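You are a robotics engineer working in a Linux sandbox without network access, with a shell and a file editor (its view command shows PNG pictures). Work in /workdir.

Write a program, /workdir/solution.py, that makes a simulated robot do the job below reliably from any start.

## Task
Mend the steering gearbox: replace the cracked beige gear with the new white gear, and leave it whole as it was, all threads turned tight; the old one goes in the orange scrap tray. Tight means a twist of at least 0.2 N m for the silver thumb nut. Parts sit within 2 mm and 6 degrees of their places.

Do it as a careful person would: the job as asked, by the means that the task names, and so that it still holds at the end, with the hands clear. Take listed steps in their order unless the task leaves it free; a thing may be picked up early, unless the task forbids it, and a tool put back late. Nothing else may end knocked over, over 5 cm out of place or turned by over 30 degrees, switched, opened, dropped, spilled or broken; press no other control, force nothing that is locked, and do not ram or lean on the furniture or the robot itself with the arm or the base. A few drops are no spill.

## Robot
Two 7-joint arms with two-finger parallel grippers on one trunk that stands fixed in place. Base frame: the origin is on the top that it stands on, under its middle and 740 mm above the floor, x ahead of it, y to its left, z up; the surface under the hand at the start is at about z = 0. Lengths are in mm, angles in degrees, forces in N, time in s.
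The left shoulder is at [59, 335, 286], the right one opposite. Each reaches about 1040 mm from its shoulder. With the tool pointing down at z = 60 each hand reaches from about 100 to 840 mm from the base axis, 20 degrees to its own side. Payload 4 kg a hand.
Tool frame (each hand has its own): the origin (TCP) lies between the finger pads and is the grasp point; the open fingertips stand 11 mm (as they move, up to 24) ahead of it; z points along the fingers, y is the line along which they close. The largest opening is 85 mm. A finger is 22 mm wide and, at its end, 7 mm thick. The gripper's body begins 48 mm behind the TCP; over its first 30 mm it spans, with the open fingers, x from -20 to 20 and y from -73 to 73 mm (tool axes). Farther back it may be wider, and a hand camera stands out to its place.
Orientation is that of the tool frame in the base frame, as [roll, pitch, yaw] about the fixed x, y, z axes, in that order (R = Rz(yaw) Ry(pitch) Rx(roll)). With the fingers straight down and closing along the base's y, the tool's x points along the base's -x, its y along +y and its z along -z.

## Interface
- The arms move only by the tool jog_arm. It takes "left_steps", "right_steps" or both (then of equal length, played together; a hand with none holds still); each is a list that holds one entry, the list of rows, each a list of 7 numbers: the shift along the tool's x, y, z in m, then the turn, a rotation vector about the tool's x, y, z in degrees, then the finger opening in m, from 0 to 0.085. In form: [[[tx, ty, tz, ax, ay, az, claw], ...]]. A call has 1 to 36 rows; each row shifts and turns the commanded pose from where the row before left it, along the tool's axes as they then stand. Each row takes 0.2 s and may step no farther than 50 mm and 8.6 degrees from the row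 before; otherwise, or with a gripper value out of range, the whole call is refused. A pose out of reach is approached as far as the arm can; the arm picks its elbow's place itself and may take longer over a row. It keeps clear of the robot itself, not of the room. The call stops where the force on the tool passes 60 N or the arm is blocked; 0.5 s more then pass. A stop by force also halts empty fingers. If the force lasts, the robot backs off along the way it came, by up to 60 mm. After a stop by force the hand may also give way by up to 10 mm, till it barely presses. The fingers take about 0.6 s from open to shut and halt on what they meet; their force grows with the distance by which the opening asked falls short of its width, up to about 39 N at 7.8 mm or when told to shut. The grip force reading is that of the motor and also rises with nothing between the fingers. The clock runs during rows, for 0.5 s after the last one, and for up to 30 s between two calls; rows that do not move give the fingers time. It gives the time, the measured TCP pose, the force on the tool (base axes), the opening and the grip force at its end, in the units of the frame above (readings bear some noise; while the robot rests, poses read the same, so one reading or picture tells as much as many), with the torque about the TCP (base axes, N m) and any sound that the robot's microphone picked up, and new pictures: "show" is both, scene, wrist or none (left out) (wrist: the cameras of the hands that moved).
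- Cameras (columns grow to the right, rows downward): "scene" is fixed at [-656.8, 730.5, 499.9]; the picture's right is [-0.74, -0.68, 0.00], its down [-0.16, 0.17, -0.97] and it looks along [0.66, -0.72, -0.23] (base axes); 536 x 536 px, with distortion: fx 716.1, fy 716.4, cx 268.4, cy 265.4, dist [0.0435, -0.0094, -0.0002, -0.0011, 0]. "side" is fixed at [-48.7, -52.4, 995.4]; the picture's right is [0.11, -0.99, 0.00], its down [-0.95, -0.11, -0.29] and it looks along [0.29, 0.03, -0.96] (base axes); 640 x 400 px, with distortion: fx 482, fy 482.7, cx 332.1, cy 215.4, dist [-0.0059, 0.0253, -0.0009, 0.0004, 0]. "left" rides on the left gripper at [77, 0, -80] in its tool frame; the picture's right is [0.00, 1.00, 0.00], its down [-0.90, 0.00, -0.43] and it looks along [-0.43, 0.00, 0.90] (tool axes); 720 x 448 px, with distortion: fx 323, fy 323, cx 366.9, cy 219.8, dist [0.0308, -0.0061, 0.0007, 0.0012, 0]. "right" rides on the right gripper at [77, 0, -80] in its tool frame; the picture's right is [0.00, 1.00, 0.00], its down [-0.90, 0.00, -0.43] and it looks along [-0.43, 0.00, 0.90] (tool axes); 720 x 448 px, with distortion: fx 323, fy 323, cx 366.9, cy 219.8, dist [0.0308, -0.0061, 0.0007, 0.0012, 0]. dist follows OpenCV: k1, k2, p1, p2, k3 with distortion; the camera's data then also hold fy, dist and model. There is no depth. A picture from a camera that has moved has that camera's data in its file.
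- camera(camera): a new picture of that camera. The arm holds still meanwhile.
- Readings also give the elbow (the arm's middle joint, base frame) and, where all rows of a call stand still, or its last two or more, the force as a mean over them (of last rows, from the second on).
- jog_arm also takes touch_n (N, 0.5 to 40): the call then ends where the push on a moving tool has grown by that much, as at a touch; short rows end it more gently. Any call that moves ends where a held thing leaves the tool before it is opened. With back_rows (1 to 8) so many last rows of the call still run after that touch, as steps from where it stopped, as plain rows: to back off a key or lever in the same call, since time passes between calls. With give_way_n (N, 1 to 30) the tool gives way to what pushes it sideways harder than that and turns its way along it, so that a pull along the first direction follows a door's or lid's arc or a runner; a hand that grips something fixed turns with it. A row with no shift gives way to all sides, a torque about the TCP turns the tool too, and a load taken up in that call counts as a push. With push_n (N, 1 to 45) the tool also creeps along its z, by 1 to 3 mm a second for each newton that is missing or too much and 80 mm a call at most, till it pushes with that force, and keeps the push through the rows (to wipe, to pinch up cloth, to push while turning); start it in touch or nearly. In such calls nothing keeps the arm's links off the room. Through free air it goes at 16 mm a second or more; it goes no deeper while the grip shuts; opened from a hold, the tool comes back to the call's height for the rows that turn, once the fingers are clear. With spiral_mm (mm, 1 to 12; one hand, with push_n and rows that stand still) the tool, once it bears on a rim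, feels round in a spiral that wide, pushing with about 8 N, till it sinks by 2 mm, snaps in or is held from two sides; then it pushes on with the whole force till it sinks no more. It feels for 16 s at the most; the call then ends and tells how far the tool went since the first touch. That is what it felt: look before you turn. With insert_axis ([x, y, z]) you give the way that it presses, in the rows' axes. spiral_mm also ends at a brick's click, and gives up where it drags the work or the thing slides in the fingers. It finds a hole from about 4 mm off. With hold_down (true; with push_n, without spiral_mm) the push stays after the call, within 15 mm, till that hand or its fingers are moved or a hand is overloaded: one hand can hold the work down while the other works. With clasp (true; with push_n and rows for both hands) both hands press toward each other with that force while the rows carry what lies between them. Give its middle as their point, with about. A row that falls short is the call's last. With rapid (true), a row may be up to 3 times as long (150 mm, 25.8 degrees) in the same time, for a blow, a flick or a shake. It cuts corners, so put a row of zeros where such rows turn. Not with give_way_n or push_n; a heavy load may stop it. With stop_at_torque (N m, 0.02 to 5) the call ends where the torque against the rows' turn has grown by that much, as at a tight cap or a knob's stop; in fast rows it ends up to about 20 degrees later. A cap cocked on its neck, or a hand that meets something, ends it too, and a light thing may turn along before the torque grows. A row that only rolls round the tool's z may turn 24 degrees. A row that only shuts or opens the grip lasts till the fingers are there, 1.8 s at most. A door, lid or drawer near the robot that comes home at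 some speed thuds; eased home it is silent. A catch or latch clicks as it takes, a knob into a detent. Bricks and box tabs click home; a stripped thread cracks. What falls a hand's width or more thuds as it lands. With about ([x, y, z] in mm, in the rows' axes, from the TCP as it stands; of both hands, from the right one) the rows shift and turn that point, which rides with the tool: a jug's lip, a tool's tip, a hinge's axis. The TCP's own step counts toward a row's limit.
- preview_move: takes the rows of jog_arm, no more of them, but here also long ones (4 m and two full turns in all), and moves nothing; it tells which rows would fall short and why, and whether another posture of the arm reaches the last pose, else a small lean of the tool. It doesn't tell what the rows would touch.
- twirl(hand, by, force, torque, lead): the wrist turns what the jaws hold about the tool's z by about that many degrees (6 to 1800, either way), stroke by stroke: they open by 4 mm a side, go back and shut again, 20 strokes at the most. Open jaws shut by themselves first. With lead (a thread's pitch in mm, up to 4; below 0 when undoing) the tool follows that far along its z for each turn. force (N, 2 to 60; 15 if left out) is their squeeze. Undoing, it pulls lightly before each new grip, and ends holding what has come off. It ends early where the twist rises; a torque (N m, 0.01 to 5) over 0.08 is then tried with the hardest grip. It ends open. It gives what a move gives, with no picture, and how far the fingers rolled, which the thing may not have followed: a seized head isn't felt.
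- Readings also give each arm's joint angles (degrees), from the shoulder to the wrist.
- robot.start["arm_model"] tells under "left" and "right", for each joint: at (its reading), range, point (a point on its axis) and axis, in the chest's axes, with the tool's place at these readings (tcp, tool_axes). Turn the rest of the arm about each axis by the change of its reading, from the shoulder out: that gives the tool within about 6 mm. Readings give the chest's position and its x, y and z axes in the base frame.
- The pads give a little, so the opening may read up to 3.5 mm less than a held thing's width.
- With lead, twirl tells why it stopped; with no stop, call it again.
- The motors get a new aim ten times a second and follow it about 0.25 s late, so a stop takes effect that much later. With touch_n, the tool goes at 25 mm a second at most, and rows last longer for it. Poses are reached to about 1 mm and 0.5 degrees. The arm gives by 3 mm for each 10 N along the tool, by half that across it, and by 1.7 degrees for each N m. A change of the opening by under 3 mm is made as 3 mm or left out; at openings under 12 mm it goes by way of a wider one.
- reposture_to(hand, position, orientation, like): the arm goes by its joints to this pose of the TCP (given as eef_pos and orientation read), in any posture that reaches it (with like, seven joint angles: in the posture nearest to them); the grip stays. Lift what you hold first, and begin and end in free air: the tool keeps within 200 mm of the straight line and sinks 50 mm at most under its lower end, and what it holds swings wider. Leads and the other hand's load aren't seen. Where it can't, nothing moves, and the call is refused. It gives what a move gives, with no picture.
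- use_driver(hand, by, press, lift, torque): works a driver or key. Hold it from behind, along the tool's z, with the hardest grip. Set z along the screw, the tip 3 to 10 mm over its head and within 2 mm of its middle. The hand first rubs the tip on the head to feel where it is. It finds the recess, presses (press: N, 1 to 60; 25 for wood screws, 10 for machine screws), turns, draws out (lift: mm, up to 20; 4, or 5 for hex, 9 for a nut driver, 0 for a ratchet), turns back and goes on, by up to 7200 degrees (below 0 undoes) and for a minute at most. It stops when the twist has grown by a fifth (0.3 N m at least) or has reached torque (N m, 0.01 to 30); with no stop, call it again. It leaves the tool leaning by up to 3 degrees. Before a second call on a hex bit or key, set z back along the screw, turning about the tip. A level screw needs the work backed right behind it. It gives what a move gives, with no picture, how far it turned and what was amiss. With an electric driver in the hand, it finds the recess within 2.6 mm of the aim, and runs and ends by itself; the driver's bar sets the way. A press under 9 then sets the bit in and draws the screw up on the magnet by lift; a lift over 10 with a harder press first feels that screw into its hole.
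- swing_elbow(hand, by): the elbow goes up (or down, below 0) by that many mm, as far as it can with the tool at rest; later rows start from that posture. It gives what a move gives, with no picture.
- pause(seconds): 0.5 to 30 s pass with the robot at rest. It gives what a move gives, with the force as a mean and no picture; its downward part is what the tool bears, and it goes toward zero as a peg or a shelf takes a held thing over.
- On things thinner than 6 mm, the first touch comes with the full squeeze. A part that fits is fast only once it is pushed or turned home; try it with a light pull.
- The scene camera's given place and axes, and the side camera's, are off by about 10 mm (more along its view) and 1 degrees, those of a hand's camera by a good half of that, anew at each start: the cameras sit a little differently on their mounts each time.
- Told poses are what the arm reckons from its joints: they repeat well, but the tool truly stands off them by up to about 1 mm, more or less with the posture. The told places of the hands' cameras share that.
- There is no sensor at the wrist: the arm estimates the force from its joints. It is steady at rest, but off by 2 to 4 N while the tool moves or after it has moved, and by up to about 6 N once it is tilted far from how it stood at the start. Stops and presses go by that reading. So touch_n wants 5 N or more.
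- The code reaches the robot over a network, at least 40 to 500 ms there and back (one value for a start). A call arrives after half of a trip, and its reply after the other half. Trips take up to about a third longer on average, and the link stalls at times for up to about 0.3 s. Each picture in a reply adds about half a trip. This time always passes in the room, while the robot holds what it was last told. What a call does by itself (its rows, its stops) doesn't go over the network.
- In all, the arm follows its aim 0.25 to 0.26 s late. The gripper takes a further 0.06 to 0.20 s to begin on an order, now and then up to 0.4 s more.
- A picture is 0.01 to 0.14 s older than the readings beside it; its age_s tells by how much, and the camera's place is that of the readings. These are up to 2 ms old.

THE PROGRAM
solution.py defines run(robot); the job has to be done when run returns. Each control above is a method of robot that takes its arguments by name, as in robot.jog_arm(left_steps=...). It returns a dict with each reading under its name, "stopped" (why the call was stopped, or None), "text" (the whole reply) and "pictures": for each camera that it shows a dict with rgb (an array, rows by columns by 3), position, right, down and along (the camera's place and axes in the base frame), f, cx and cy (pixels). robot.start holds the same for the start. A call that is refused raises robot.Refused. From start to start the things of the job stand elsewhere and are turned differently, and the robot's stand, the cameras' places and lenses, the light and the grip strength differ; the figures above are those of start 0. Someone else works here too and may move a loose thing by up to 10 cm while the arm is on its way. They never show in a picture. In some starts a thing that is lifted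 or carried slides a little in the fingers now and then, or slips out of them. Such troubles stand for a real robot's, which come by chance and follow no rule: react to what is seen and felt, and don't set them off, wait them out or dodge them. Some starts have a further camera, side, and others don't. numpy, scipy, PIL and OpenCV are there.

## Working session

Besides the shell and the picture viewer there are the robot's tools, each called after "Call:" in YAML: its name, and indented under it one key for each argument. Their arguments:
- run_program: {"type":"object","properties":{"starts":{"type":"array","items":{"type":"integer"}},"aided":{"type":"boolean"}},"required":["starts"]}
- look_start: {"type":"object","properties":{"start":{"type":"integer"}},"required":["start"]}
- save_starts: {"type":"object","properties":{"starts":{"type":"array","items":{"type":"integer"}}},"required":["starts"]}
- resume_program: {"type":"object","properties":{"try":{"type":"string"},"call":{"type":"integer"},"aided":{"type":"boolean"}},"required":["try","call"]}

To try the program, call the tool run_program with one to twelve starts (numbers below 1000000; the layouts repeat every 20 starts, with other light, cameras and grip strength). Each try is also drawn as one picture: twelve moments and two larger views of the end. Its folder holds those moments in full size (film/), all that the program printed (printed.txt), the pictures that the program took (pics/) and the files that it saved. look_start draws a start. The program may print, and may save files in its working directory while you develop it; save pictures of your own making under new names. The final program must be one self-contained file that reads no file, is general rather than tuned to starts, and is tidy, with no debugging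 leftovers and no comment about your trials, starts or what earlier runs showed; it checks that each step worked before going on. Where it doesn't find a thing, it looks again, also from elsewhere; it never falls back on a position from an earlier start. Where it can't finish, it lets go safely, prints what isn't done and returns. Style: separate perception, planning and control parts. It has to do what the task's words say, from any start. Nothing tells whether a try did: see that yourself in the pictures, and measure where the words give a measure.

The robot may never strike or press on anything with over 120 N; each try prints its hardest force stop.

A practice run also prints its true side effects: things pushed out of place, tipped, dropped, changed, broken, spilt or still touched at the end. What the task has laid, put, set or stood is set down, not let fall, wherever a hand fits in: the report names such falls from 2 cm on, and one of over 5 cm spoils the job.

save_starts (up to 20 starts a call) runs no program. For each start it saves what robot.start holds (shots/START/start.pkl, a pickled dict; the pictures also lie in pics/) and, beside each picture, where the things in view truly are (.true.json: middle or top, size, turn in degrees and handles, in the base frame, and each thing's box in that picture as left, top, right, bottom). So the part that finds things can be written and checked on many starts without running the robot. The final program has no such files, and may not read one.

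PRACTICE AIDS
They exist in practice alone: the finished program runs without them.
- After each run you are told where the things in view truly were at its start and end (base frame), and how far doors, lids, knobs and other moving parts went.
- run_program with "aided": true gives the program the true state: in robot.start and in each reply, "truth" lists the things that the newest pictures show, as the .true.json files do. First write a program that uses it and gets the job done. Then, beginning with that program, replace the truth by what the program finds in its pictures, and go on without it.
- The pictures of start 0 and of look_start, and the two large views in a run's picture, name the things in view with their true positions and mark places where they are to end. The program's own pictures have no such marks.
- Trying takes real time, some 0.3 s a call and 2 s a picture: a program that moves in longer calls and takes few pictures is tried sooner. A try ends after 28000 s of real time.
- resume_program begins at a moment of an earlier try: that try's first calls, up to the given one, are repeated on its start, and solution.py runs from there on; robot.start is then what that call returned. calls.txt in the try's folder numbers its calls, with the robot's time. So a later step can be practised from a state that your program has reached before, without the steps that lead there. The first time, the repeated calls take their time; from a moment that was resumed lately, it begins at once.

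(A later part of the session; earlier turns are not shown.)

```bash
cd /workdir; cat src/p2_planning.py
```

```text
# ======================================================================================
# Planning
# ======================================================================================

HOVER = 75.0         # how far the hand stands off a grip to look and to travel
FINGERTIP = 23.5     # ahead of the TCP, with the fingers on a part
MAX_ROLL = 135.0     # of the hand from the bearing of its arm
LEANS = (0, 6, -6, 11, -11, 17, -17, 24, -24, 32, -32)


@dataclass
class Prism:
    """An upright solid over a rectangle that is grown by the rounding."""
    middle: tuple
    half: tuple
    rounding: float
    bottom: float
    top: float
    yaw: float = 0.0

    def distance(self, points):
        q = np.abs(turned(points[..., :2] - self.middle[:2], -self.yaw)) - self.half
        u, v, z = q[..., 0], q[..., 1], points[..., 2]
        flat = (np.hypot(np.maximum(u, 0), np.maximum(v, 0))
                + np.minimum(np.maximum(u, v), 0) - self.rounding)
        upright = np.maximum(self.bottom - z, z - self.top)
        return (np.hypot(np.maximum(flat, 0), np.maximum(upright, 0))
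                + np.minimum(np.maximum(flat, upright), 0))


@dataclass
class Rod:
    start: np.ndarray
    end: np.ndarray
    radius: float

    def distance(self, points):
        along, offset = self.end - self.start, points - self.start
        share = np.clip(offset @ along / (along @ along), 0, 1)
        return np.linalg.norm(offset - share[..., None] * along, axis=-1) - self.radius


class Relief:
    """Things of unknown kind, given by their heights over the cells of the map."""

    def __init__(self, heights):
        levels = np.arange(0, MAP_TOP + 1, MAP_CELL)
        free = heights[..., None] <= levels
        self.field = (ndimage.distance_transform_edt(free) - 0.5) * MAP_CELL

    def distance(self, points):
        cells = (points - (MAP_X[0], MAP_Y[0], 0)) / MAP_CELL
        inside = ndimage.map_coordinates(self.field, np.moveaxis(cells, -1, 0), order=1,
                                         mode="nearest")
        return np.maximum(inside, points[..., 2] - MAP_TOP)


def stand_solids():
    """The fixed parts of the robot: its mast and the columns of its arms."""
    return [Prism(MIDDLE, (0, 0), 50, 0, 85), Prism((-17.5, 0), (92.5, 30), 0, 85, 112),
            Rod(np.array([0.0, 0, 108]), np.array([-155.0, 0, 750]), 22),
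            *(Prism(SHOULDER[hand], (0, 0), 50, 0, 335) for hand in HANDS)]


def arm_solids(hand, first_joint, elbow, pose):
    wrist = backed_off(pose, WRIST_TO_TCP)[:3]
    return [Prism(SHOULDER[hand], (26, 47), 20, 240, 335, -SIDE[hand] * first_joint),
            Rod(SHOULDER[hand] + (0, 0, 60), elbow, 52), Rod(elbow, wrist, 50),
            Rod(wrist, backed_off(pose, 60)[:3], 105)]


def part_solids(kind, place):
    bottom = place.foot[2]
    return [Prism(place.point(np.add(a, b) / 2), (np.hypot(*np.subtract(b, a)) / 2, 0), radius,
                  bottom, bottom + kind.height, place.yaw + bearing(np.subtract(b, a)))
            for a, b, radius in kind.outline]


def gearbox_solids(gearbox):
    """Its tabs, base, deck, wheels, nuts, hub and bridge."""
    middle, yaw = gearbox.foot, gearbox.yaw
    return [Prism(middle, (122, 12), 0, 0, 8, yaw), Prism(middle, (102, 51), 0, 0, 10, yaw),
            Prism(middle, (96, 43), 0, 0, 54, yaw), Prism(middle, (39, 0), 29, 0, 86, yaw),
            *(Prism(gearbox.point(stud), (0, 0), 13, 0, 116) for stud in STUDS),
            Prism(gearbox.point(OUTPUT_SHAFT), (0, 0), 9, 0, 110),
            *part_solids(BRIDGE, Place(gearbox.point(MIDDLE, 92), yaw))]


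def tray_solids(tray):
    return [Prism(tray.foot, np.divide(TRAY_SIZE, 2), 0, 0, TRAY_RIM, tray.yaw)]


def hand_balls(opening):
    """Balls (x, y, z, radius) in the tool's frame that stand for the hand and its wrist."""
    half, knuckle = opening / 2, 64 + 9 * opening / WIDE_OPEN
    tip = FINGERTIP + 0.5 - 13 * (opening / WIDE_OPEN) ** 2.5
    sides = np.array([-1, 1])
    return np.vstack([
        grid((-7, 7), sides * (half + 5), np.linspace(-12, tip - 4, 4), [5]),
        grid((-8, 8), sides * (half + 17), (-17, -32), [10]),
        grid((-10, 10), np.linspace(10 - knuckle, knuckle - 10, 7), (-53, -70), [12]),
        grid((71, 84, 96), (-8, 8), (-83, -95, -107), [10]),
        grid((-50, -36), (-10, 10), (-91, -103, -114), [10]),
        grid((50, 72), (-32, -11, 11, 32), [-157], [15]),
        grid([0], [0], np.linspace(-115, -WRIST_TO_TCP, 8), [46])])


def part_balls(kind):
    """Balls in the part's own frame along its edge, at the level of its foot."""
    rims = [point + turned((radius - 4, 0), np.arange(0, 360, 30 if a == b else 90))
            for a, b, radius in kind.outline
            for point in np.linspace(a, b, 1 + int(np.hypot(*np.subtract(b, a)) / 20))]
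    rims = np.vstack(rims)
    return np.column_stack([rims, np.full((len(rims), 2), 4.0)])


@dataclass
class Hold:
    """How a part hangs in a hand: its foot from the TCP (out, left, up), and its yaw."""
    offset: np.ndarray
    yaw: float
    lean: float

    @staticmethod
    def of(pose, place, lean):
        shift = place.foot - pose[:3]
        return Hold(np.append(turned(shift[:2], -pose[3]), shift[2]), place.yaw - pose[3], lean)

    def place_at(self, pose):
        return Place(Place(pose[:3], pose[3]).point(self.offset[:2], self.offset[2]),
                     pose[3] + self.yaw)

    def poses_for(self, feet, headings):
        """Poses with these headings that bring the part's foot to these points."""
        headings = np.atleast_1d(headings).astype(float)
        poses = np.empty((len(headings), 5))
        poses[:, :3] = feet - np.array([0, 0, self.offset[2]])
        poses[:, :2] -= turned(self.offset[:2], headings)
        poses[:, 3], poses[:, 4] = headings, self.lean
        return poses

    def balls(self, kind):
        """The part's balls in the tool's frame."""
        balls = part_balls(kind)
        balls[:, :2] = turned(balls[:, :2], self.yaw)
        balls[:, :3] = (balls[:, :3] + self.offset) @ tool_axes(np.array([0, 0, 0, 0, self.lean]))
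        return balls


@dataclass
class Grasp:
    hand: str
    pose: np.ndarray
    hover: np.ndarray
    cost: float


def nominal_hold(kind, lean, turn=0.0):
    """A grip with the heading `turn` off the part's yaw. A leaning pad has a low corner,
    which stays as high as a level pad's edge and comes near the part's middle."""
    touch = np.array([-np.clip(0.3 * lean, -6, 6), 0, FINGERTIP])
    height = kind.grip_height - FINGERTIP + (11 - abs(touch[0])) * abs(np.sin(np.radians(lean)))
    offset = tool_axes(np.array([0, 0, 0, 0, lean])) @ touch
    return Hold(offset - np.append(turned((kind.grip_at, 0), -turn), height), -turn, lean)


def arm_bearing(hand, poses):
    return bearing(backed_off(poses, WRIST_TO_TCP)[..., :3] - SHOULDER[hand])


def unwound(hand, poses):
    """The same poses, with their headings within half a turn of the arm's bearing."""
    poses, middle = np.array(poses, float), arm_bearing(hand, poses)
    poses[..., 3] = middle + wrap(poses[..., 3] - middle)
    return poses


def reach_margin(hand, poses, max_roll=MAX_ROLL):
    """Roughly how many mm the poses lie inside what the arm reaches with its elbow up."""
    arm = backed_off(poses, WRIST_TO_TCP)[..., :3] - SHOULDER[hand]
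    span, radial = np.linalg.norm(arm, axis=-1), np.hypot(arm[..., 0], arm[..., 1])
    corner = np.clip((FOREARM ** 2 + span ** 2 - UPPER_ARM ** 2) / (2 * FOREARM * span), -1, 1)
    slope = np.arctan2(arm[..., 2], radial) - np.arccos(corner)
    forearm = np.concatenate([arm[..., :2] * (np.cos(slope) / radial)[..., None],
                              np.sin(slope)[..., None]], -1)
    bend = np.degrees(np.arccos(np.clip((forearm * tool_axes(poses)[..., 2]).sum(-1), -1, 1)))
    roll = np.abs(wrap(poses[..., 3] - bearing(arm)))
    return np.minimum.reduce([span - 255, 715 - span, radial - 140, 2 * (112 - bend),
                              2 * (max_roll - roll), 2 * (140 - np.abs(bearing(arm)))])


def stepped(path, shift, turn):
    """The poses along a path of straight legs, at most that far apart, less the first."""
    steps = []
    for a, b in zip(path, path[1:]):
        count = max(np.linalg.norm((b - a)[:3]) / shift, np.linalg.norm((b - a)[3:]) / turn, 1)
        steps.extend(np.linspace(a, b, 1 + int(np.ceil(count)))[1:])
    return np.array(steps)


class Planner:
    """Chooses poses and paths that a hand reaches and that keep it clear of the solids."""

    def __init__(self):
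        everywhere = Prism(MIDDLE, (2000, 2000), 0, 0, MAP_TOP)
        self.solids = {"stand": stand_solids(), "unknown": [everywhere]}

    def distance(self, points, without=()):
        nearest = np.full(points.shape[:-1], np.inf)
        for name, solids in self.solids.items():
            for solid in solids if name not in without else ():
                nearest = np.minimum(nearest, solid.distance(points))
        return nearest

    def clearance(self, hand, poses, balls, without=()):
        points = poses[..., None, :3] + balls[:, :3] @ np.swapaxes(tool_axes(poses), -1, -2)
        return (self.distance(points, (hand, *without)) - balls[:, 3]).min(-1)

    def best(self, hand, poses, costs, balls, without=(), approach=0.0, slant=0.0,
             least=3.0, ample=25.0):
        """The cheapest pose that is free, and so is the approach to it, as (cost, pose)."""
        ways = np.stack([backed_off(poses, distance, slant)
                         for distance in np.linspace(0, approach, 1 + int(approach / 15))])
        margin = reach_margin(hand, ways).min(0)
        costs = costs + 0.3 * np.maximum(0, 40 - margin)
        order = [i for i in np.argsort(costs) if margin[i] >= 0 and np.isfinite(costs[i])]
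        found = None
        for first in range(0, min(len(order), 900), 30):
            some = order[first:first + 30]
            if found and found[0] <= costs[some[0]]:
                break
            room = self.clearance(hand, ways[:, some], balls, without).min(0)
            total = np.where(room >= least, costs[some] + 2 * np.maximum(0, ample - room), np.inf)
            if total.min() < (found[0] if found else np.inf):
                found = total.min(), unwound(hand, poses[some[total.argmin()]])
        return found

    def route(self, hand, start, goal, balls):
        """A path up, across and down; the lowest and plainest one with room to spare."""
        ends = np.array([start, unwound(hand, goal)])
        room_at_ends = self.clearance(hand, ends, balls)
        reach = min(0.0, reach_margin(hand, ends, 360).min() - 1)
        least_lack, fallback = np.inf, None
        for z in np.arange(ends[:, 2].min(), 430, 45):
            for across in self.crossings(hand, *at_height(ends, np.maximum(ends[:, 2], z))):
                path = [ends[0], *across, ends[1]]
                poses = stepped(path, 20, 10)
                if reach_margin(hand, poses, 360).min() < reach:
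                    continue
                away = np.linalg.norm(poses[:, None, :2] - ends[:, :2], axis=-1)
                wanted = np.minimum(20, (room_at_ends - 2 + 0.15 * away).min(1))
                room = self.clearance(hand, poses, balls)
                lack = (wanted - room).max()
                if lack <= 0:
                    return path
                if lack < least_lack and room.min() >= min(3, room_at_ends.min() - 2):
                    least_lack, fallback = lack, path
        if fallback is None:
            raise Trouble(f"the {hand} hand has no free way to {goal[:3].round()}")
        return fallback

    @staticmethod
    def crossings(hand, a, b):
        """Ways from a to b: straight, round the arm's column, and bowed to the front;
        turning the hand on the way, after it or before it."""
        share = np.linspace(0, 1, 9)[:, None]
        straight = a + share * (b - a)
        ways = [straight]
        spokes = np.array([a, b])[:, :2] - SHOULDER[hand][:2]
        for radius, z in sorted(zip(np.hypot(*spokes.T), (a[2], b[2]))):
            arc = at_height(straight, z)
            arc[:, :2] = SHOULDER[hand][:2] + turned((radius, 0), np.linspace(*bearing(spokes), 9))
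            ways.append(np.vstack([a, arc, b]))
        ways += [straight + np.sin(np.pi * share) * (out, 0, 0, 0, 0) for out in (80, 180)]
        yield from ways
        for way in ways:
            for kept in (a, b):
                fixed = np.column_stack([way[:, :3], np.tile(kept[3:], (len(way), 1))])
                if np.abs(fixed[:, 3] - arm_bearing(hand, fixed)).max() <= MAX_ROLL + 10:
                    yield np.vstack([a, fixed, b])

    @staticmethod
    def rest_pose(hand, work):
        """Out to the hand's own side, with its arm pointing away from the work."""
        away = SIDE[hand] * bearing(SHOULDER[hand] - work)
        angle = SIDE[hand] * np.clip(away % 360, 60, 112)
        return np.array([*(SHOULDER[hand][:2] + turned((340, 0), angle)), 380, angle, 0])

    def viewpoint(self, hand, target, z, balls, heading, insist=0.02):
        """A pose at this height, with about this heading, that has the target in view."""
        spread = np.linspace(-0.9, 0.9, 19) * (z + 80 - target[2])
        poses = grid(target[0] + spread, target[1] + spread, [z], heading + np.arange(0, 360, 20), [0])
        seen = np.einsum("ni,nij->nj", target - poses[:, :3], tool_axes(poses)) - CAMERA_IN_TOOL
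        inward = np.degrees(np.arctan2(-seen[:, 0], seen[:, 2]))
        aside = np.abs(np.degrees(np.arctan2(seen[:, 1], seen[:, 2])))
        costs = np.abs(inward - 17) + aside + insist * np.abs(wrap(poses[:, 3] - heading))
        costs[(inward < 5) | (inward > 40) | (aside > 30)] = np.inf
        found = self.best(hand, poses, costs, balls, least=12)
        return found and found[1]

    def grasp(self, hand, part, place, leans, heading, without=(), axis=None):
        """The best grasp of a part that stands there, with the hand along the axis if given."""
        kind, options = part.kind, []
        turns = np.array(kind.grip_turns or np.arange(0, 360, 10.0))
        if axis is not None:
            turns = turns[np.abs(wrap(place.yaw + turns - axis, 180)) < 15]
        for lean, slant in sorted(grid(leans, (0, 15, -15)).tolist(), key=lambda o: np.abs(o).sum()):
            awkward = abs(lean) + abs(slant)
            if any(option.cost <= awkward for option in options):
                break
            holds = [nominal_hold(kind, lean, turn) for turn in turns]
            poses = unwound(hand, np.vstack([h.poses_for(place.foot, place.yaw - h.yaw) for h in holds]))
            costs = (awkward + 0.04 * np.abs(poses[:, 3] - heading)
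                     + 0.04 * np.abs(poses[:, 3] - arm_bearing(hand, poses)))
            balls = np.vstack([hand_balls(kind.opening), holds[0].balls(kind)])
            found = self.best(hand, poses, costs, balls, (part.name, *without), HOVER, slant)
            if found:
                options.append(Grasp(hand, found[1], backed_off(found[1], HOVER, slant), found[0]))
        return min(options, key=lambda option: option.cost, default=None)

    def sweep(self, hand, point):
        """The widest range of headings that the hand can turn through over a nut."""
        middle = bearing(point - SHOULDER[hand])
        poses = grid(*point[:, None], middle + np.arange(1 - MAX_ROLL, MAX_ROLL, 4), [0])
        free = np.ones(len(poses), bool)
        for rise in (0, 8):
            raised = backed_off(poses, rise)
            free &= reach_margin(hand, raised) >= 0
            free &= self.clearance(hand, raised, hand_balls(NUT.opening), ["gearbox"]) >= 6
        runs, count = ndimage.label(free)
        if not count:
            return None
        headings = poses[runs == 1 + np.bincount(runs)[1:].argmax(), 3]
        return (headings[0], headings[-1]) if headings[-1] - headings[0] >= 60 else None

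    def parking(self, hand, part, hold, pose, taker=None):
        """A pose near this one that stands the held part on free mat; with a taker (hand,
        lean), where that hand can pick it up."""
        kind = part.kind
        feet = grid(np.arange(0, 620, 20), np.arange(-700, 701, 20), [0])
        narrowest = max(radius for _, _, radius in kind.outline)
        feet = feet[self.distance(feet + (0, 0, 5), HANDS) >= narrowest + 28]
        if taker:
            upright = np.column_stack([feet + (0, 0, kind.grip_height),
                                       bearing(feet - SHOULDER[taker[0]]), np.zeros(len(feet))])
            feet = feet[np.minimum(*(reach_margin(taker[0], backed_off(upright, d))
                                     for d in (0, HOVER))) >= 30]
        headings = np.arange(0, 360, 15.0)
        poses = unwound(hand, hold.poses_for(np.repeat(feet, len(headings), 0), np.tile(headings, len(feet))))
        costs = (0.1 * np.linalg.norm(poses[:, :2] - pose[:2], axis=1)
                 + 0.03 * np.abs(poses[:, 3] - pose[3])
                 + 0.06 * np.abs(poses[:, 3] - arm_bearing(hand, poses)))
        usable = reach_margin(hand, poses) >= 20
        usable[usable] = self.clearance(hand, poses[usable], hold.balls(kind)[::3], HANDS) >= 28
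        balls = np.vstack([hand_balls(kind.opening), hold.balls(kind)])
        found = self.best(hand, poses[usable], costs[usable], balls, approach=HOVER, least=15, ample=35)
        return found and found[1]

    def into_tray(self, hand, kind, hold, tray, heading):
        """The best pose that stands the held part in the tray, as (cost, pose), or None."""
        slack = np.divide(TRAY_SIZE, 2) - kind.radius - 14
        options = grid(*(np.linspace(-s, s, 5) for s in slack), np.arange(0, 360, 15))
        feet = np.array([tray.point(uv, TRAY_FLOOR) for uv in options[:, :2]])
        poses = unwound(hand, hold.poses_for(feet, options[:, 2]))
        costs = (0.4 * np.hypot(options[:, 0], options[:, 1]) + abs(hold.lean)
                 + 0.04 * np.abs(poses[:, 3] - heading))
        balls = np.vstack([hand_balls(kind.opening), hold.balls(kind)])
        return self.best(hand, poses, costs, balls, ["tray"], HOVER)

    def onto_seat(self, hand, part, hold, gearbox, heading):
        """The pose that seats the held gear or bridge; a gear's wheel then meshes."""
        seat = part.seat(gearbox)
        turns = np.arange(WHEEL_TEETH) * 360 / WHEEL_TEETH if part.kind.teeth else np.zeros(1)
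        headings = seat.yaw - hold.yaw + turns
        poses = unwound(hand, hold.poses_for(seat.foot, headings))
        askew = np.abs(wrap(headings - gearbox.yaw, 180))
        costs = np.where(askew < 15, 0.3 * askew + 0.04 * np.abs(poses[:, 3] - heading), np.inf)
        found = self.best(hand, poses, costs, hand_balls(part.kind.opening), ["gearbox"], HOVER)
        return found and found[1]
```

```bash
cd /workdir; cat src/p3_control.py; cat src/dev_rec.py; cat src/dev_collect.py; cat rec.py; cat fake.py; cat fk.py
```

```text
# ======================================================================================
# Control
# ======================================================================================

MAX_ROWS = 36


class Link:
    """The robot and its newest readings."""

    def __init__(self, robot):
        self.robot, self.state = robot, robot.start

    def jog(self, hand, rows, **options):
        try:
            self.state = self.robot.jog_arm(**{f"{hand}_steps": [rows]}, **options)
        except self.robot.Refused as refusal:
            raise Trouble(f"a move of the {hand} hand was refused: {refusal}") from refusal
        return self.state["stopped"]

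    def picture(self, camera):
        return self.robot.camera(camera=camera)["pictures"][camera]


class Arm:
    """Turns poses into the rows of jog_arm, keeping track of the pose that it aims at."""

    def __init__(self, link, hand):
        self.link, self.hand = link, hand
        self.opening = WIDE_OPEN
        self.aim, self.aim_axes = self.position, self.axes

    def reading(self, name):
        return np.array(self.link.state[f"{self.hand}_{name}"], float)

    @property
    def position(self):
        return self.reading("eef_pos")

    @property
    def axes(self):
        return Rotation.from_euler("xyz", self.reading("orientation"), degrees=True)

    @property
    def width(self):
        return float(self.reading("gripper_width"))

    @property
    def pose(self):
        """The measured pose; the last joint tells which way round the hand has turned."""
        _, y, z = self.axes.as_matrix().T
        heading = np.degrees(np.arctan2(y[0], -y[1]))
        lean = np.degrees(np.arctan2(z[:2] @ turned((1, 0), heading), -z[2]))
        pose = np.array([*self.position, heading, lean])
        about = arm_bearing(self.hand, pose) - SIDE[self.hand] * self.reading("joint angles")[6]
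        pose[3] = about + wrap(heading - about)
        return pose

    def solids(self):
        return arm_solids(self.hand, self.reading("joint angles")[0], self.reading("elbow"), self.pose)

    def row(self, shift=(0, 0, 0), turn=(0, 0, 0)):
        """A row in the tool's axes, with the aim moved on by it."""
        self.aim = self.aim + self.aim_axes.apply(shift)
        self.aim_axes = self.aim_axes * Rotation.from_rotvec(turn, degrees=True)
        return [float(v) for v in (*np.divide(shift, 1000), *turn, self.opening / 1000)]

    def row_to(self, pose):
        back, axes = self.aim_axes.inv(), Rotation.from_matrix(tool_axes(pose))
        return self.row(back.apply(pose[:3] - self.aim), (back * axes).as_rotvec(degrees=True))

    def grip_row(self, opening):
        self.opening = opening
        return self.row()

    def roll_rows(self, angle, step=24.0, lead=0.0):
        """Rows that turn the hand clockwise, sinking by the lead in each turn."""
        count = max(1, int(np.ceil(abs(angle) / step)))
        return [self.row((0, 0, lead * angle / 360 / count), (0, 0, angle / count)) for _ in range(count)]

    def play(self, rows, **options):
        """Runs the rows and tells why they were stopped, if they were. The aim is then drawn
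        toward the measured pose, so that the next move makes up for what this one lacked."""
        for first in range(0, len(rows), MAX_ROWS):
            stopped = self.link.jog(self.hand, rows[first:first + MAX_ROWS], **options)
            if stopped:
                break
        shift, turn = self.position - self.aim, self.aim_axes.inv() * self.axes
        astray = np.linalg.norm(shift) > 8 or np.degrees(turn.magnitude()) > 4
        share = 1.0 if stopped or astray or "push_n" in options else 0.6
        self.aim = self.aim + share * shift
        self.aim_axes = self.aim_axes * Rotation.from_rotvec(share * turn.as_rotvec())
        if stopped and not options or astray and not stopped and "push_n" not in options:
            raise Trouble(f"the {self.hand} hand did not get there: {stopped or 'out of reach'}")
        return stopped

    def follow(self, path, step=42.0, **options):
        return self.play([self.row_to(pose) for pose in stepped(path, step, 7.5)], **options)

    def move(self, pose, step=42.0, **options):
        return self.follow([self.pose, pose], step, **options)

    def settle(self, pose, tolerance=0.45):
        """Goes to a pose, and corrects until the hand reads within the tolerance of it."""
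        for _ in range(5):
            self.move(pose)
            error = self.pose - pose
            if np.hypot(*error[:2]) < tolerance and abs(error[3]) < tolerance:
                return

    def lower(self, pose, force=7.0):
        """Goes slowly toward a pose; tells whether something was touched on the way."""
        return bool(self.move(pose, 4.0, touch_n=force))

    def grip(self, opening):
        self.play([self.grip_row(opening)])

    def feel_for_hole(self, reach):
        self.play([self.row(), self.row()], push_n=8, spiral_mm=reach)


class HandCamera:
    """Takes pictures with a hand's camera, placed in the same frame as that hand's poses."""

    def __init__(self, link, arm):
        self.link, self.arm = link, arm
        self.mount = Mount()
        self.offsets = []

    def look(self):
        picture = self.link.picture(self.arm.hand)
        expected = self.arm.position + self.arm.axes.apply(CAMERA_IN_TOOL)
        self.offsets.append(picture["position"] - expected)
        return View(picture, self.mount, np.median(self.offsets, axis=0))




# ---- development only: records every call -------------------------------------------
import pickle as _pickle, time as _time, traceback as _traceback
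class Recorder:
    def __init__(s, robot):
        s._r=robot; s.Refused=robot.Refused; s.start=robot.start; s._f=open('log.pkl','wb'); s._n=0; s._t=open('trace.txt','w')
        s._save('start',{},robot.start)
    def _save(s,name,kw,rep):
        rep=dict(rep)
        if rep.get('pictures'):
            rep['pictures']={c:{**p,'rgb':cv2.imencode('.png',p['rgb'])[1]} for c,p in rep['pictures'].items()}
        _pickle.dump((name,kw,rep),s._f); s._f.flush()
        if name=='jog_arm':
            h='left' if 'left_steps' in kw else 'right'; l=rep; o=l[h+'_orientation']
            opt={k:v for k,v in kw.items() if not k.endswith('steps')}
            print(f"#{s._n} {l['t']:.0f} {h[0]} n{len(kw[h+'_steps'][0])} {opt or ''} p{l[h+'_eef_pos']} o{[round(o[0]%360-180,1),o[1],o[2]]} F{l[h+'_ft_force']} Tz{l[h+'_wrist_torque'][2]} w{l[h+'_gripper_width']} q{np.round(l[h+'_joint angles']).astype(int).tolist()} {l['stopped'] or ''} {l.get('sound') or ''}".replace(', ',','),file=s._t,flush=True)
        else: print(f"#{s._n} {name} {kw}",file=s._t,flush=True)
    def note(s,*a): print('   ',*a,file=s._t,flush=True)
    def __getattr__(s,name):
        def f(**kw):
            rep=getattr(s._r,name)(**kw); s._n+=1; s._save(name,kw,rep); return rep
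        return f
def run(robot):
    robot=Recorder(robot)
    try: collect(robot)
    except Exception: print(_traceback.format_exc())
def collect(robot):
    link=Link(robot); arms={h:Arm(link,h) for h in HANDS}; cams={h:HandCamera(link,arms[h]) for h in HANDS}; plan=Planner()
    T={}
    def truth(rep):
        for t in rep.get('truth') or []: T[t['name']]=t
    truth(robot.start)
    def look(h):
        truth(robot.camera(camera=h))
    def go(h,pose):
        for k in HANDS: plan.solids[k]=arms[k].solids()
        arms[h].follow(plan.route(h,arms[h].pose,np.array(pose,float),hand_balls(arms[h].opening)))
    for h in HANDS:
        go(h,[430,SIDE[h]*480,380,0,0]); look(h)
    for h in HANDS:
        go(h,[430,SIDE[h]*120,380,0,0]); look(h)
        go(h,plan.rest_pose(h,np.array([250,0,0.]))); look(h)
    b=T['silver bridge plate']; box=Place(np.array([*b['centre'][:2],0.]),b['yaw']+180)
    tr=T.get('orange scrap tray',dict(centre=[200,-290],yaw=90)); tray=Place(np.array([*tr['centre'][:2],0.]),tr['yaw'])
    lf=T['gearbox leaflet']
    plan.solids['gearbox']=gearbox_solids(box); plan.solids['tray']=tray_solids(tray)
    plan.solids['unknown']=[Prism(lf['centre'],(210,97-75*z/265),0,0,z+30,lf['yaw']) for z in range(0,265,30)]
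    w=T['new white gear']; white=Part('white',double_gear('white'),INPUT_SHAFT,56,False,Place(np.array([*w['centre'][:2],0.]),w['yaw']))
    for h in HANDS:
        o=[k for k in HANDS if k!=h][0]
        go(o,plan.rest_pose(o,box.foot))
        mid=bearing(box.foot-SHOULDER[h])
        for rel,z in ((-110,205),(-35,270),(35,205),(110,240)):
            for k in HANDS: plan.solids[k]=arms[k].solids()
            p=plan.viewpoint(h,box.foot+(0,0,116),z,hand_balls(85),mid+rel,0.3)
            robot.note('view',h,rel,p)
            if p is not None: go(h,p); look(h)
        g=plan.grasp(h,white,white.place,LEANS,arms[h].pose[3]); robot.note('grasp',h,g)
        try:
            if g:
                arms[h].opening=38; go(h,g.hover); look(h)
                if hasattr(robot._r,'preview_move'):
                    a=arms[h]; keep=a.aim,a.aim_axes; rows=[a.row_to(p) for p in stepped([g.hover,g.pose],10,8)]; a.aim,a.aim_axes=keep; robot.note(robot.preview_move(**{h+'_steps':[rows]})['text'][:600])
                go(h,backed_off(g.hover,25))
        except Trouble as e: print(e)
        go(h,plan.rest_pose(h,box.foot))
    print('t',link.state['t'])
import pickle,cv2,numpy as np
def load(run):
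    f=open(f'/workdir/runs/{run}/log.pkl','rb'); out=[]
    while True:
        try: name,kw,rep=pickle.load(f)
        except (EOFError,pickle.UnpicklingError): return out
        for p in (rep.get('pictures') or {}).values(): p['rgb']=cv2.imdecode(p['rgb'],1)
        out.append((name,kw,rep))
def shots(run):
    """(call number, camera, picture, state, truth)"""
    out=[]; st=None
    for n,(name,kw,rep) in enumerate(load(run)):
        if 'left_eef_pos' in rep: st=rep
        for c,p in (rep.get('pictures') or {}).items(): out.append((n,c,p,st,rep.get('truth')))
    return out
if __name__=='__main__':
    import sys; from mont import mont
    S=[s for s in shots(sys.argv[1]) if s[0]>0]
    if len(sys.argv)>4: S=[s for s in S if s[0] in map(int,sys.argv[4:])]
    mont([s[2]['rgb'][...,::-1].copy() for s in S],int(sys.argv[2]),'/workdir/v/a.png',int(sys.argv[3]),[f'{s[0]} {s[1]}' for s in S])
"""kinematic stand-in for planning tests"""
import numpy as np, pickle, glob, json
from scipy.spatial.transform import Rotation as Rot
class Refused(Exception): pass
class Fake:
    Refused=Refused
    def __init__(s,n):
        d=pickle.load(open(f'/workdir/shots/{n}/start.pkl','rb')); th={}
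        for f in glob.glob(f'/workdir/shots/{n}/pics/*.true.json'):
            for t in json.load(open(f))['things']: th[t['name']]=t
        s.truth=list(th.values()); d['truth']=s.truth; s.start=d; s.s={k:v for k,v in d.items() if k!='pictures'}
    def camera(s,camera): return {'pictures':{camera:s.start['pictures'][camera]},'truth':s.truth}
    def jog_arm(s,**k):
        h='left' if 'left_steps' in k else 'right'; side=1 if h=='left' else -1; st=s.s=dict(s.s)
        p=np.array(st[h+'_eef_pos'],float); R=Rot.from_euler('xyz',st[h+'_orientation'],degrees=True); q=list(st[h+'_joint angles'])
        sh=np.array([60,330*side,286.])
        def rel():
            M=R.as_matrix(); w=p-310*M[:,2]-sh; return np.degrees(np.arctan2(M[0,1],-M[1,1])-np.arctan2(w[1],w[0])),w
        assert len(k[h+'_steps'][0])<=36
        for r in k[h+'_steps'][0]:
            assert np.linalg.norm(r[:3])<=0.05 and (np.linalg.norm(r[3:6])<=8.6 or (r[3]==r[4]==0 and abs(r[5])<=24.0001)),r
            r0=rel()[0]; p=p+R.apply(r[:3])*1000; R=R*Rot.from_rotvec(r[3:6],degrees=True); st['t']+=0.2
            r1=rel()[0]; r0u=-side*q[6]; r0u=r0u+(r0-r0u+180)%360-180; q[6]=-side*(r0u+(r1-r0+180)%360-180); st[h+'_gripper_width']=r[6]*1000
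        w=rel()[1]; d=np.linalg.norm(w); az=np.arctan2(w[1],w[0]); el=np.arcsin(w[2]/d)+np.arccos(np.clip((421**2+d*d-314**2)/(2*421*d),-1,1))
        q[0]=-side*np.degrees(az); st[h+'_elbow']=(sh+421*np.array([np.cos(el)*np.cos(az),np.cos(el)*np.sin(az),np.sin(el)])).tolist()
        st['t']+=0.7; st[h+'_eef_pos']=p.round(1).tolist(); st[h+'_orientation']=R.as_euler('xyz',degrees=True).round(1).tolist(); st[h+'_joint angles']=q
        return st
import pickle,numpy as np
from scipy.spatial.transform import Rotation as Rot
def fk(m,q):
    P=[np.array(p,float) for p in m['point']]+[np.array(m['tcp'],float)]; A=[np.array(a,float) for a in m['axis']]; T=np.array(m['tool_axes'])
    for i in range(7):
        R=Rot.from_rotvec(A[i]*np.radians(q[i]-m['at'][i]))
        for j in range(i+1,8): P[j]=P[i]+R.apply(P[j]-P[i])
        for j in range(i+1,7): A[j]=R.apply(A[j])
        T=R.apply(T)
    return np.array(P)+[0,0,285.8],T
def std(h,p,head):
    s=1 if h=='left' else -1; w=np.array(p)+[0,0,310]-[60,330*s,286]; d=np.linalg.norm(w); az=np.degrees(np.arctan2(w[1],w[0]))
    j2=90-np.degrees(np.arcsin(w[2]/d)+np.arccos((421**2+d*d-314**2)/(2*421*d))); j4=180-np.degrees(np.arccos((421**2+314**2-d*d)/(2*421*314)))
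    return np.array([-s*az,j2,0,j4,0,180-j2-j4,-s*(head-az)])
if __name__=='__main__':
  for n in range(20):
    d=pickle.load(open(f'shots/{n}/start.pkl','rb')); o=[]
    for h,s in (('left',1),('right',-1)):
        m=d['arm_model'][h]; q0=np.array(m['at']); q1=std(h,[430,480*s,380],0)
        path=np.array([fk(m,q0+t*(q1-q0))[0] for t in np.linspace(0,1,21)]); t=path[:,7]
        o.append(f"{h} end{t[-1].round()} maxx{t[:,0].max():.0f} minz{t[:,2].min():.0f}/{t[0,2]:.0f} y{t[:,1].min():.0f}..{t[:,1].max():.0f} ez{path[:,3,2].min():.0f}")
    print(n,*o)
```

View /workdir/start0/pics/000_scene.png

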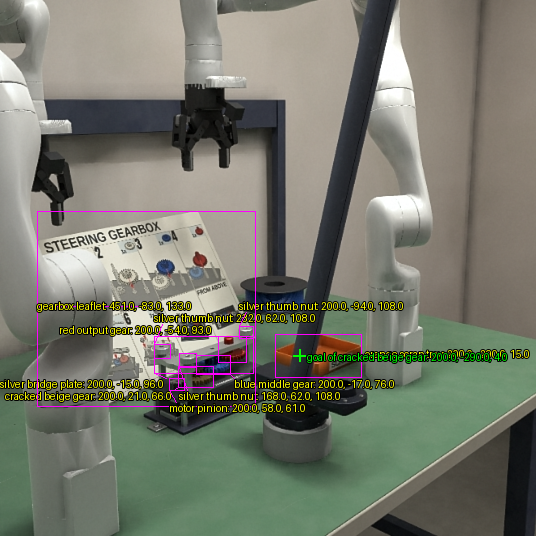

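```bash
cd /workdir; ls runs; cat runs/007_start3/trace.txt | head -60; python3 rec.py 007_start3 4 480; cat /tmp/t/cal.py /tmp/t/wh.py; cat mont.py
```

```text
002_start0
003_start0
004_start0
005_start0
006_start0
007_start11
007_start18
007_start3
007_start9
#0 start {}
#1 6 l n26  p[429.8,480.0,379.4] o[-0.1,0.0,-0.1] F[-0.7,0.7,1.4] Tz-0.3 w85.2 q[-10,12,15,80,-3,88,26]  
#2 camera {'camera': 'left'}
#3 12 r n26  p[429.1,-480.0,380.3] o[0.1,-0.1,-0.1] F[0.9,0.4,1.2] Tz0.22 w85.2 q[12,13,46,81,-10,89,33]  
#4 camera {'camera': 'right'}
#5 16 l n18  p[429.2,119.8,379.5] o[-0.1,0.0,0.0] F[0.0,-0.8,3.1] Tz-0.16 w85.2 q[26,15,-5,75,1,89,-30]  
#6 camera {'camera': 'left'}
#7 23 l n30  p[-68.0,644.2,381.3] o[-0.1,-0.2,112.2] F[0.4,0.8,2.8] Tz0.05 w85.2 q[-55,4,63,91,-3,87,5]  
#8 camera {'camera': 'left'}
#9 27 r n18  p[431.1,-120.1,378.9] o[-0.1,0.0,0.0] F[0.0,0.1,3.0] Tz0.03 w85.2 q[50,16,29,76,-8,90,-22]  
#10 camera {'camera': 'right'}
#11 34 r n30  p[-68.4,-643.8,382.1] o[0.1,0.0,-111.8] F[0.9,0.2,0.8] Tz0.15 w85.2 q[-39,9,86,91,-9,88,13]  
#12 camera {'camera': 'right'}
#13 37 r n10  p[-5.0,-664.0,379.8] o[-0.2,-0.1,-101.1] F[-0.9,0.2,1.5] Tz0.1 w85.2 q[-30,8,82,91,-8,88,11]  
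    view left -110 [ 166.9         135.          205.         -175.22485943    0.        ]
#14 45 l n36  p[272.7,277.0,206.1] o[0.3,0.0,-96.4] F[0.2,0.4,2.0] Tz-0.14 w85.2 q[20,-5,6,132,1,53,82]  
#15 48 l n13  p[165.6,134.9,205.6] o[0.2,-0.1,-175.6] F[0.8,0.3,2.1] Tz-0.23 w85.2 q[44,-4,-16,131,-2,53,117]  
#16 camera {'camera': 'left'}
    view left -35 [ 150.          135.          270.         -100.22485943    0.        ]
#17 53 l n18  p[150.1,135.0,269.9] o[0.1,0.1,-100.1] F[-0.1,0.6,0.8] Tz-0.19 w85.2 q[38,-11,-21,122,-4,68,42]  
#18 camera {'camera': 'left'}
    view left 35 [133.1        151.9        205.         -30.22485943   0.        ]
#19 57 l n18  p[132.7,151.5,204.4] o[0.0,0.0,-30.2] F[-0.1,1.2,3.1] Tz-0.13 w85.2 q[27,-9,-34,134,-6,54,-27]  
#20 camera {'camera': 'left'}
    view left 110 [150.         135.         240.          44.77514057   0.        ]
#21 62 l n18  p[149.7,135.0,239.4] o[-0.1,0.0,44.8] F[-0.4,1.3,2.5] Tz-0.24 w85.2 q[10,-11,-45,126,-9,62,-95]  
#22 camera {'camera': 'left'}
    grasp left Grasp(hand='left', pose=array([257.02293736, 214.29096398,  35.16713776, -34.72727273,
       -11.        ]), hover=array([268.78449406, 206.13859052, 108.78917652, -34.72727273,
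       -11.        ]), cost=np.float64(15.086941309649179))
#23 66 l n18  p[269.4,206.4,108.3] o[-0.1,11.1,-34.7] F[0.4,0.3,1.5] Tz-0.13 w38.5 q[6,23,-31,129,17,44,-16]  
#24 camera {'camera': 'left'}
#25 preview_move {'left_steps': [[[-0.00025677619291084004, 0.00032915658487878455, 0.009128394299582208, 0.0631363295039261, 0.059985969210169236, 0.01611261746447334, 0.038], [1.2880141842991117e-17, 1.453913987789512e-17, 0.009375000000000003, 0.0, -1.9878466759146975e-16, -6.4108055298248995e-15, 0.038], [-5.5965840183358346e-18, -8.922076450900514e-18, 0.009374999999999993, 0.0, 0.0, 0.0, 0.038], [1.3102186447916148e-17, 1.4503629368690288e-17, 0.009375000000000003, 0.0, 0.0, 0.0, 0.038], [-2.8850251066861056e-18, -8.922076450900514e-18, 0.009375000000000005, 0.0, 0.0, 0.0, 0.038], [-4.24080456251097e-18, -8.922076450900514e-18, 0.009375, 0.0, 0.0, 0.0, 0.038], [1.039062753626642e-17, 1.4503629368690288e-17, 0.00937499999999999, 0.0, 0.0, 0.0, 0.038], [-2.8850251066861056e-18, -8.922076450900514e-18, 0.009375000000000005, 0.0, 0.0, 0.0, 0.038]]]}
    every row is in reach
#26 69 l n10  p[272.1,203.5,134.0] o[0.0,11.0,-34.7] F[0.0,-0.4,-1.6] Tz-0.25 w38.5 q[5,20,-33,126,14,49,-13]  
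#27 76 l n34  p[-67.0,645.2,379.5] o[0.0,-0.3,112.1] F[0.8,-0.8,0.6] Tz-0.22 w38.5 q[-77,3,38,91,-2,87,3]  
#28 79 l n10  p[-67.2,645.7,380.6] o[0.0,0.2,112.1] F[-0.7,0.7,-0.3] Tz-0.28 w38.5 q[-77,3,38,90,-2,87,3]  
    view right -110 [133.1        151.9        205.         -30.95406264   0.        ]
#29 87 r n36  p[120.4,55.0,320.2] o[-0.5,-0.1,-31.3] F[-0.9,-0.8,0.3] Tz0.13 w85.2 q[92,12,14,91,-3,78,-109]  
#30 88 r n5  p[135.3,151.0,203.5] o[-0.3,0.0,-31.3] F[0.1,1.3,0.5] Tz0.11 w85.2 q[89,29,12,87,-7,64,-106]  
#31 camera {'camera': 'right'}
    view right -35 [150.         135.         270.          44.04593736   0.        ]
#32 93 r n18  p[151.4,134.8,271.3] o[0.3,0.0,44.2] F[0.0,1.6,1.2] Tz-0.05 w85.2 q[76,24,-4,82,1,73,-36]  
#33 camera {'camera': 'right'}
    view right 35 [166.9        118.1        205.         114.04593736   0.        ]
#34 97 r n18  p[167.0,117.4,205.2] o[-0.2,0.2,114.1] F[0.9,0.1,1.7] Tz0.15 w85.2 q[64,27,-18,92,10,62,29]  
#35 camera {'camera': 'right'}
    view right 110 [170.4        135.         240.         189.04593736   0.        ]
#36 102 r n18  p[170.7,134.6,241.1] o[-0.1,0.0,-170.9] F[0.9,-0.1,1.2] Tz0.1 w85.2 q[53,31,-38,84,20,71,96]  
#37 camera {'camera': 'right'}
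    grasp right Grasp(hand='right', pose=array([256.45362778, 215.48800633,  34.52107764,  47.09090909,
        -6.        ]), hover=array([261.79114189, 221.23002828, 109.11021979,  47.09090909,
        -6.        ]), cost=np.float64(16.1932429862854))
#38 109 r n32  p[262.0,221.2,109.0] o[-0.1,6.2,46.9] F[0.9,0.2,0.4] Tz-0.04 w38.5 q[67,52,-3,62,0,72,-22]  
#39 camera {'camera': 'right'}
#40 preview_move {'right_steps': [[[-5.932535392519689e-05, -0.00011169182422188966, 0.009316823834797672, 0.04782781165973202, 0.12009924617058364, -0.11379219517669441, 0.038], [2.432179455190955e-18, 1.2786790819076836e-17, 0.009375000000000001, 3.975693351829396e-16, -0.0, -2.4848083448933725e-17, 0.038], [-1.6927850046374018e-17, -4.815600798460884e-17, 0.00937499999999999, -0.0, -0.0, -0.0, 0.038], [2.432179455190955e-18, 1.2851486587049397e-17, 0.009375000000000001, -0.0, -0.0, -0.0, 0.038], [2.432179455190955e-18, 1.2851486587049397e-17, 0.009375000000000001, -0.0, -0.0, -0.0, 0.038], [-1.6185130643824042e-17, -4.815600798460884e-17, 0.009374999999999996, -0.0, -0.0, -0.0, 0.038], [1.6894600526409785e-18, 1.2851486587049397e-17, 0.009374999999999994, -0.0, -0.0, -0.0, 0.038], [2.432179455190955e-18, 1.2851486587049397e-17, 0.009375000000000001, -0.0, -0.0, -0.0, 0.038]]]}
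    every row is in reach
#41 112 r n10  p[263.8,222.9,134.2] o[0.0,6.1,46.9] F[-0.7,-0.7,1.6] Tz-0.11 w38.5 q[67,51,-3,60,0,75,-22]  
#42 120 r n36  p[-5.2,-664.6,377.1] o[0.0,0.2,-100.9] F[0.4,0.0,0.4] Tz0.05 w38.5 q[-35,7,76,91,-6,87,10]  
import sys,time; sys.path.insert(0,'/workdir')
from core import *
import core
from rec import shots
def views(run):
    S=shots(run); T={t['name']:t for s in S for t in s[4] or []}; M={h:Mount() for h in HANDS}; V={h:[] for h in HANDS}
    for h in HANDS:
        H=[s for s in S if s[1]==h]
        off=np.median([s[2]['position']-(s[3][h+'_eef_pos']+Rotation.from_euler('xyz',s[3][h+'_orientation'],degrees=True).apply(CAMERA_IN_TOOL)) for s in H],0)
        for s in H: v=View(s[2],M[h],off); v.n=s[0]; v.state=s[3]; V[h].append(v)
    return V,T
if __name__=='__main__':
  for r in sys.argv[1:]:
    V,T=views(r); b=T['silver bridge plate']['centre']; print('==',r,b)
    best=(0,None)
    for h in HANDS:
        for v in V[h]:
            t=time.time(); s,p=match_gearbox(v); print(h,v.n,round(s,2),p and (p.foot.round(),p.yaw),round(time.time()-t,2))
            if v.n<13 and s>best[0]: best=s,p
    for h in HANDS:
        C=[v for v in V[h] if v.n>13][:4]
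        if C:
            g=calibrate(C,best[1]); print(h,g,C[0].mount.error.round(2))
            for v in C: print('    ',[(np.round((p-g.point(uv,z))[:2],1).tolist(),round(float(s),2)) for uv,z,rr in LANDMARKS for p,s in [find_circle(v,g.point(uv,z),rr,2)]])
from cal import *
from mont import mont
ims=[]
for r in sys.argv[1:]:
    V,T=views(r); b=T['silver bridge plate']['centre']; w=T['new white gear']; print('==',r,w['centre'],w['yaw'])
    for h in HANDS:
        C=[v for v in V[h] if v.n>13][:4]
        if C: calibrate(C,Place(np.array([*b[:2],0.]),90))
        K=double_gear('white')
        for v in V[h]:
            t=time.time(); S=spot_part(v,K,v.point_at((360,200),0),450); o=''
            for s,p in S[:3]:
                d=np.hypot(*(p.foot-w['centre'])[:2]); o+=f' [{s:.2f} d{d:.1f}]'
                if d<8:
                    c,q=measure_part(v,K,p,5); o+=f' circ {c:.2f} {np.round((q.foot-w["centre"])[:2],1)} px{v.pixel_size(q.foot):.2f} sl{v.slope_to(q.foot):.0f}'
                    for ring in K.teeth:
                        x,a=teeth_phase(v,q.foot,ring); x=x[:,[0,2]].sum(1); H=((x-x.mean())*np.exp(1j*np.radians(a*ring[0]))).mean(); o+=f' n{ring[0]} {abs(H)*1.414/x.std():.2f} {wrap(np.degrees(np.angle(H))/ring[0]-w["yaw"],360/ring[0]):.1f}'
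                    if v.pixel_size(q.foot)<0.65: ims.append(v.level(v.rgb,q.foot+(0,0,20),160,0.25).clip(0,255).astype(np.uint8)[...,::-1].copy())
            print(h,v.n,o,round(time.time()-t,2))
mont(ims,5,'/workdir/v/a.png')
import sys, cv2, numpy as np
def mont(ims, cols, out, w=None, labels=None):
    ims=[cv2.imread(i) if isinstance(i,str) else i for i in ims]
    if w: ims=[cv2.resize(i,(w,int(i.shape[0]*w/i.shape[1])),interpolation=cv2.INTER_AREA if w<i.shape[1] else cv2.INTER_CUBIC) for i in ims]
    H=max(i.shape[0] for i in ims); W=max(i.shape[1] for i in ims)
    rows=(len(ims)+cols-1)//cols
    M=np.zeros((rows*H,cols*W,3),np.uint8)
    for k,i in enumerate(ims):
        r,c=divmod(k,cols); M[r*H:r*H+i.shape[0],c*W:c*W+i.shape[1]]=i
        if labels: cv2.putText(M,str(labels[k]),(c*W+4,r*H+16),0,0.5,(0,255,255),1)
    cv2.imwrite(out,M)
if __name__=='__main__':
    mont(sys.argv[4:],int(sys.argv[2]),sys.argv[1],int(sys.argv[3]) or None,[a.split('/')[-1] for a in sys.argv[4:]])
```

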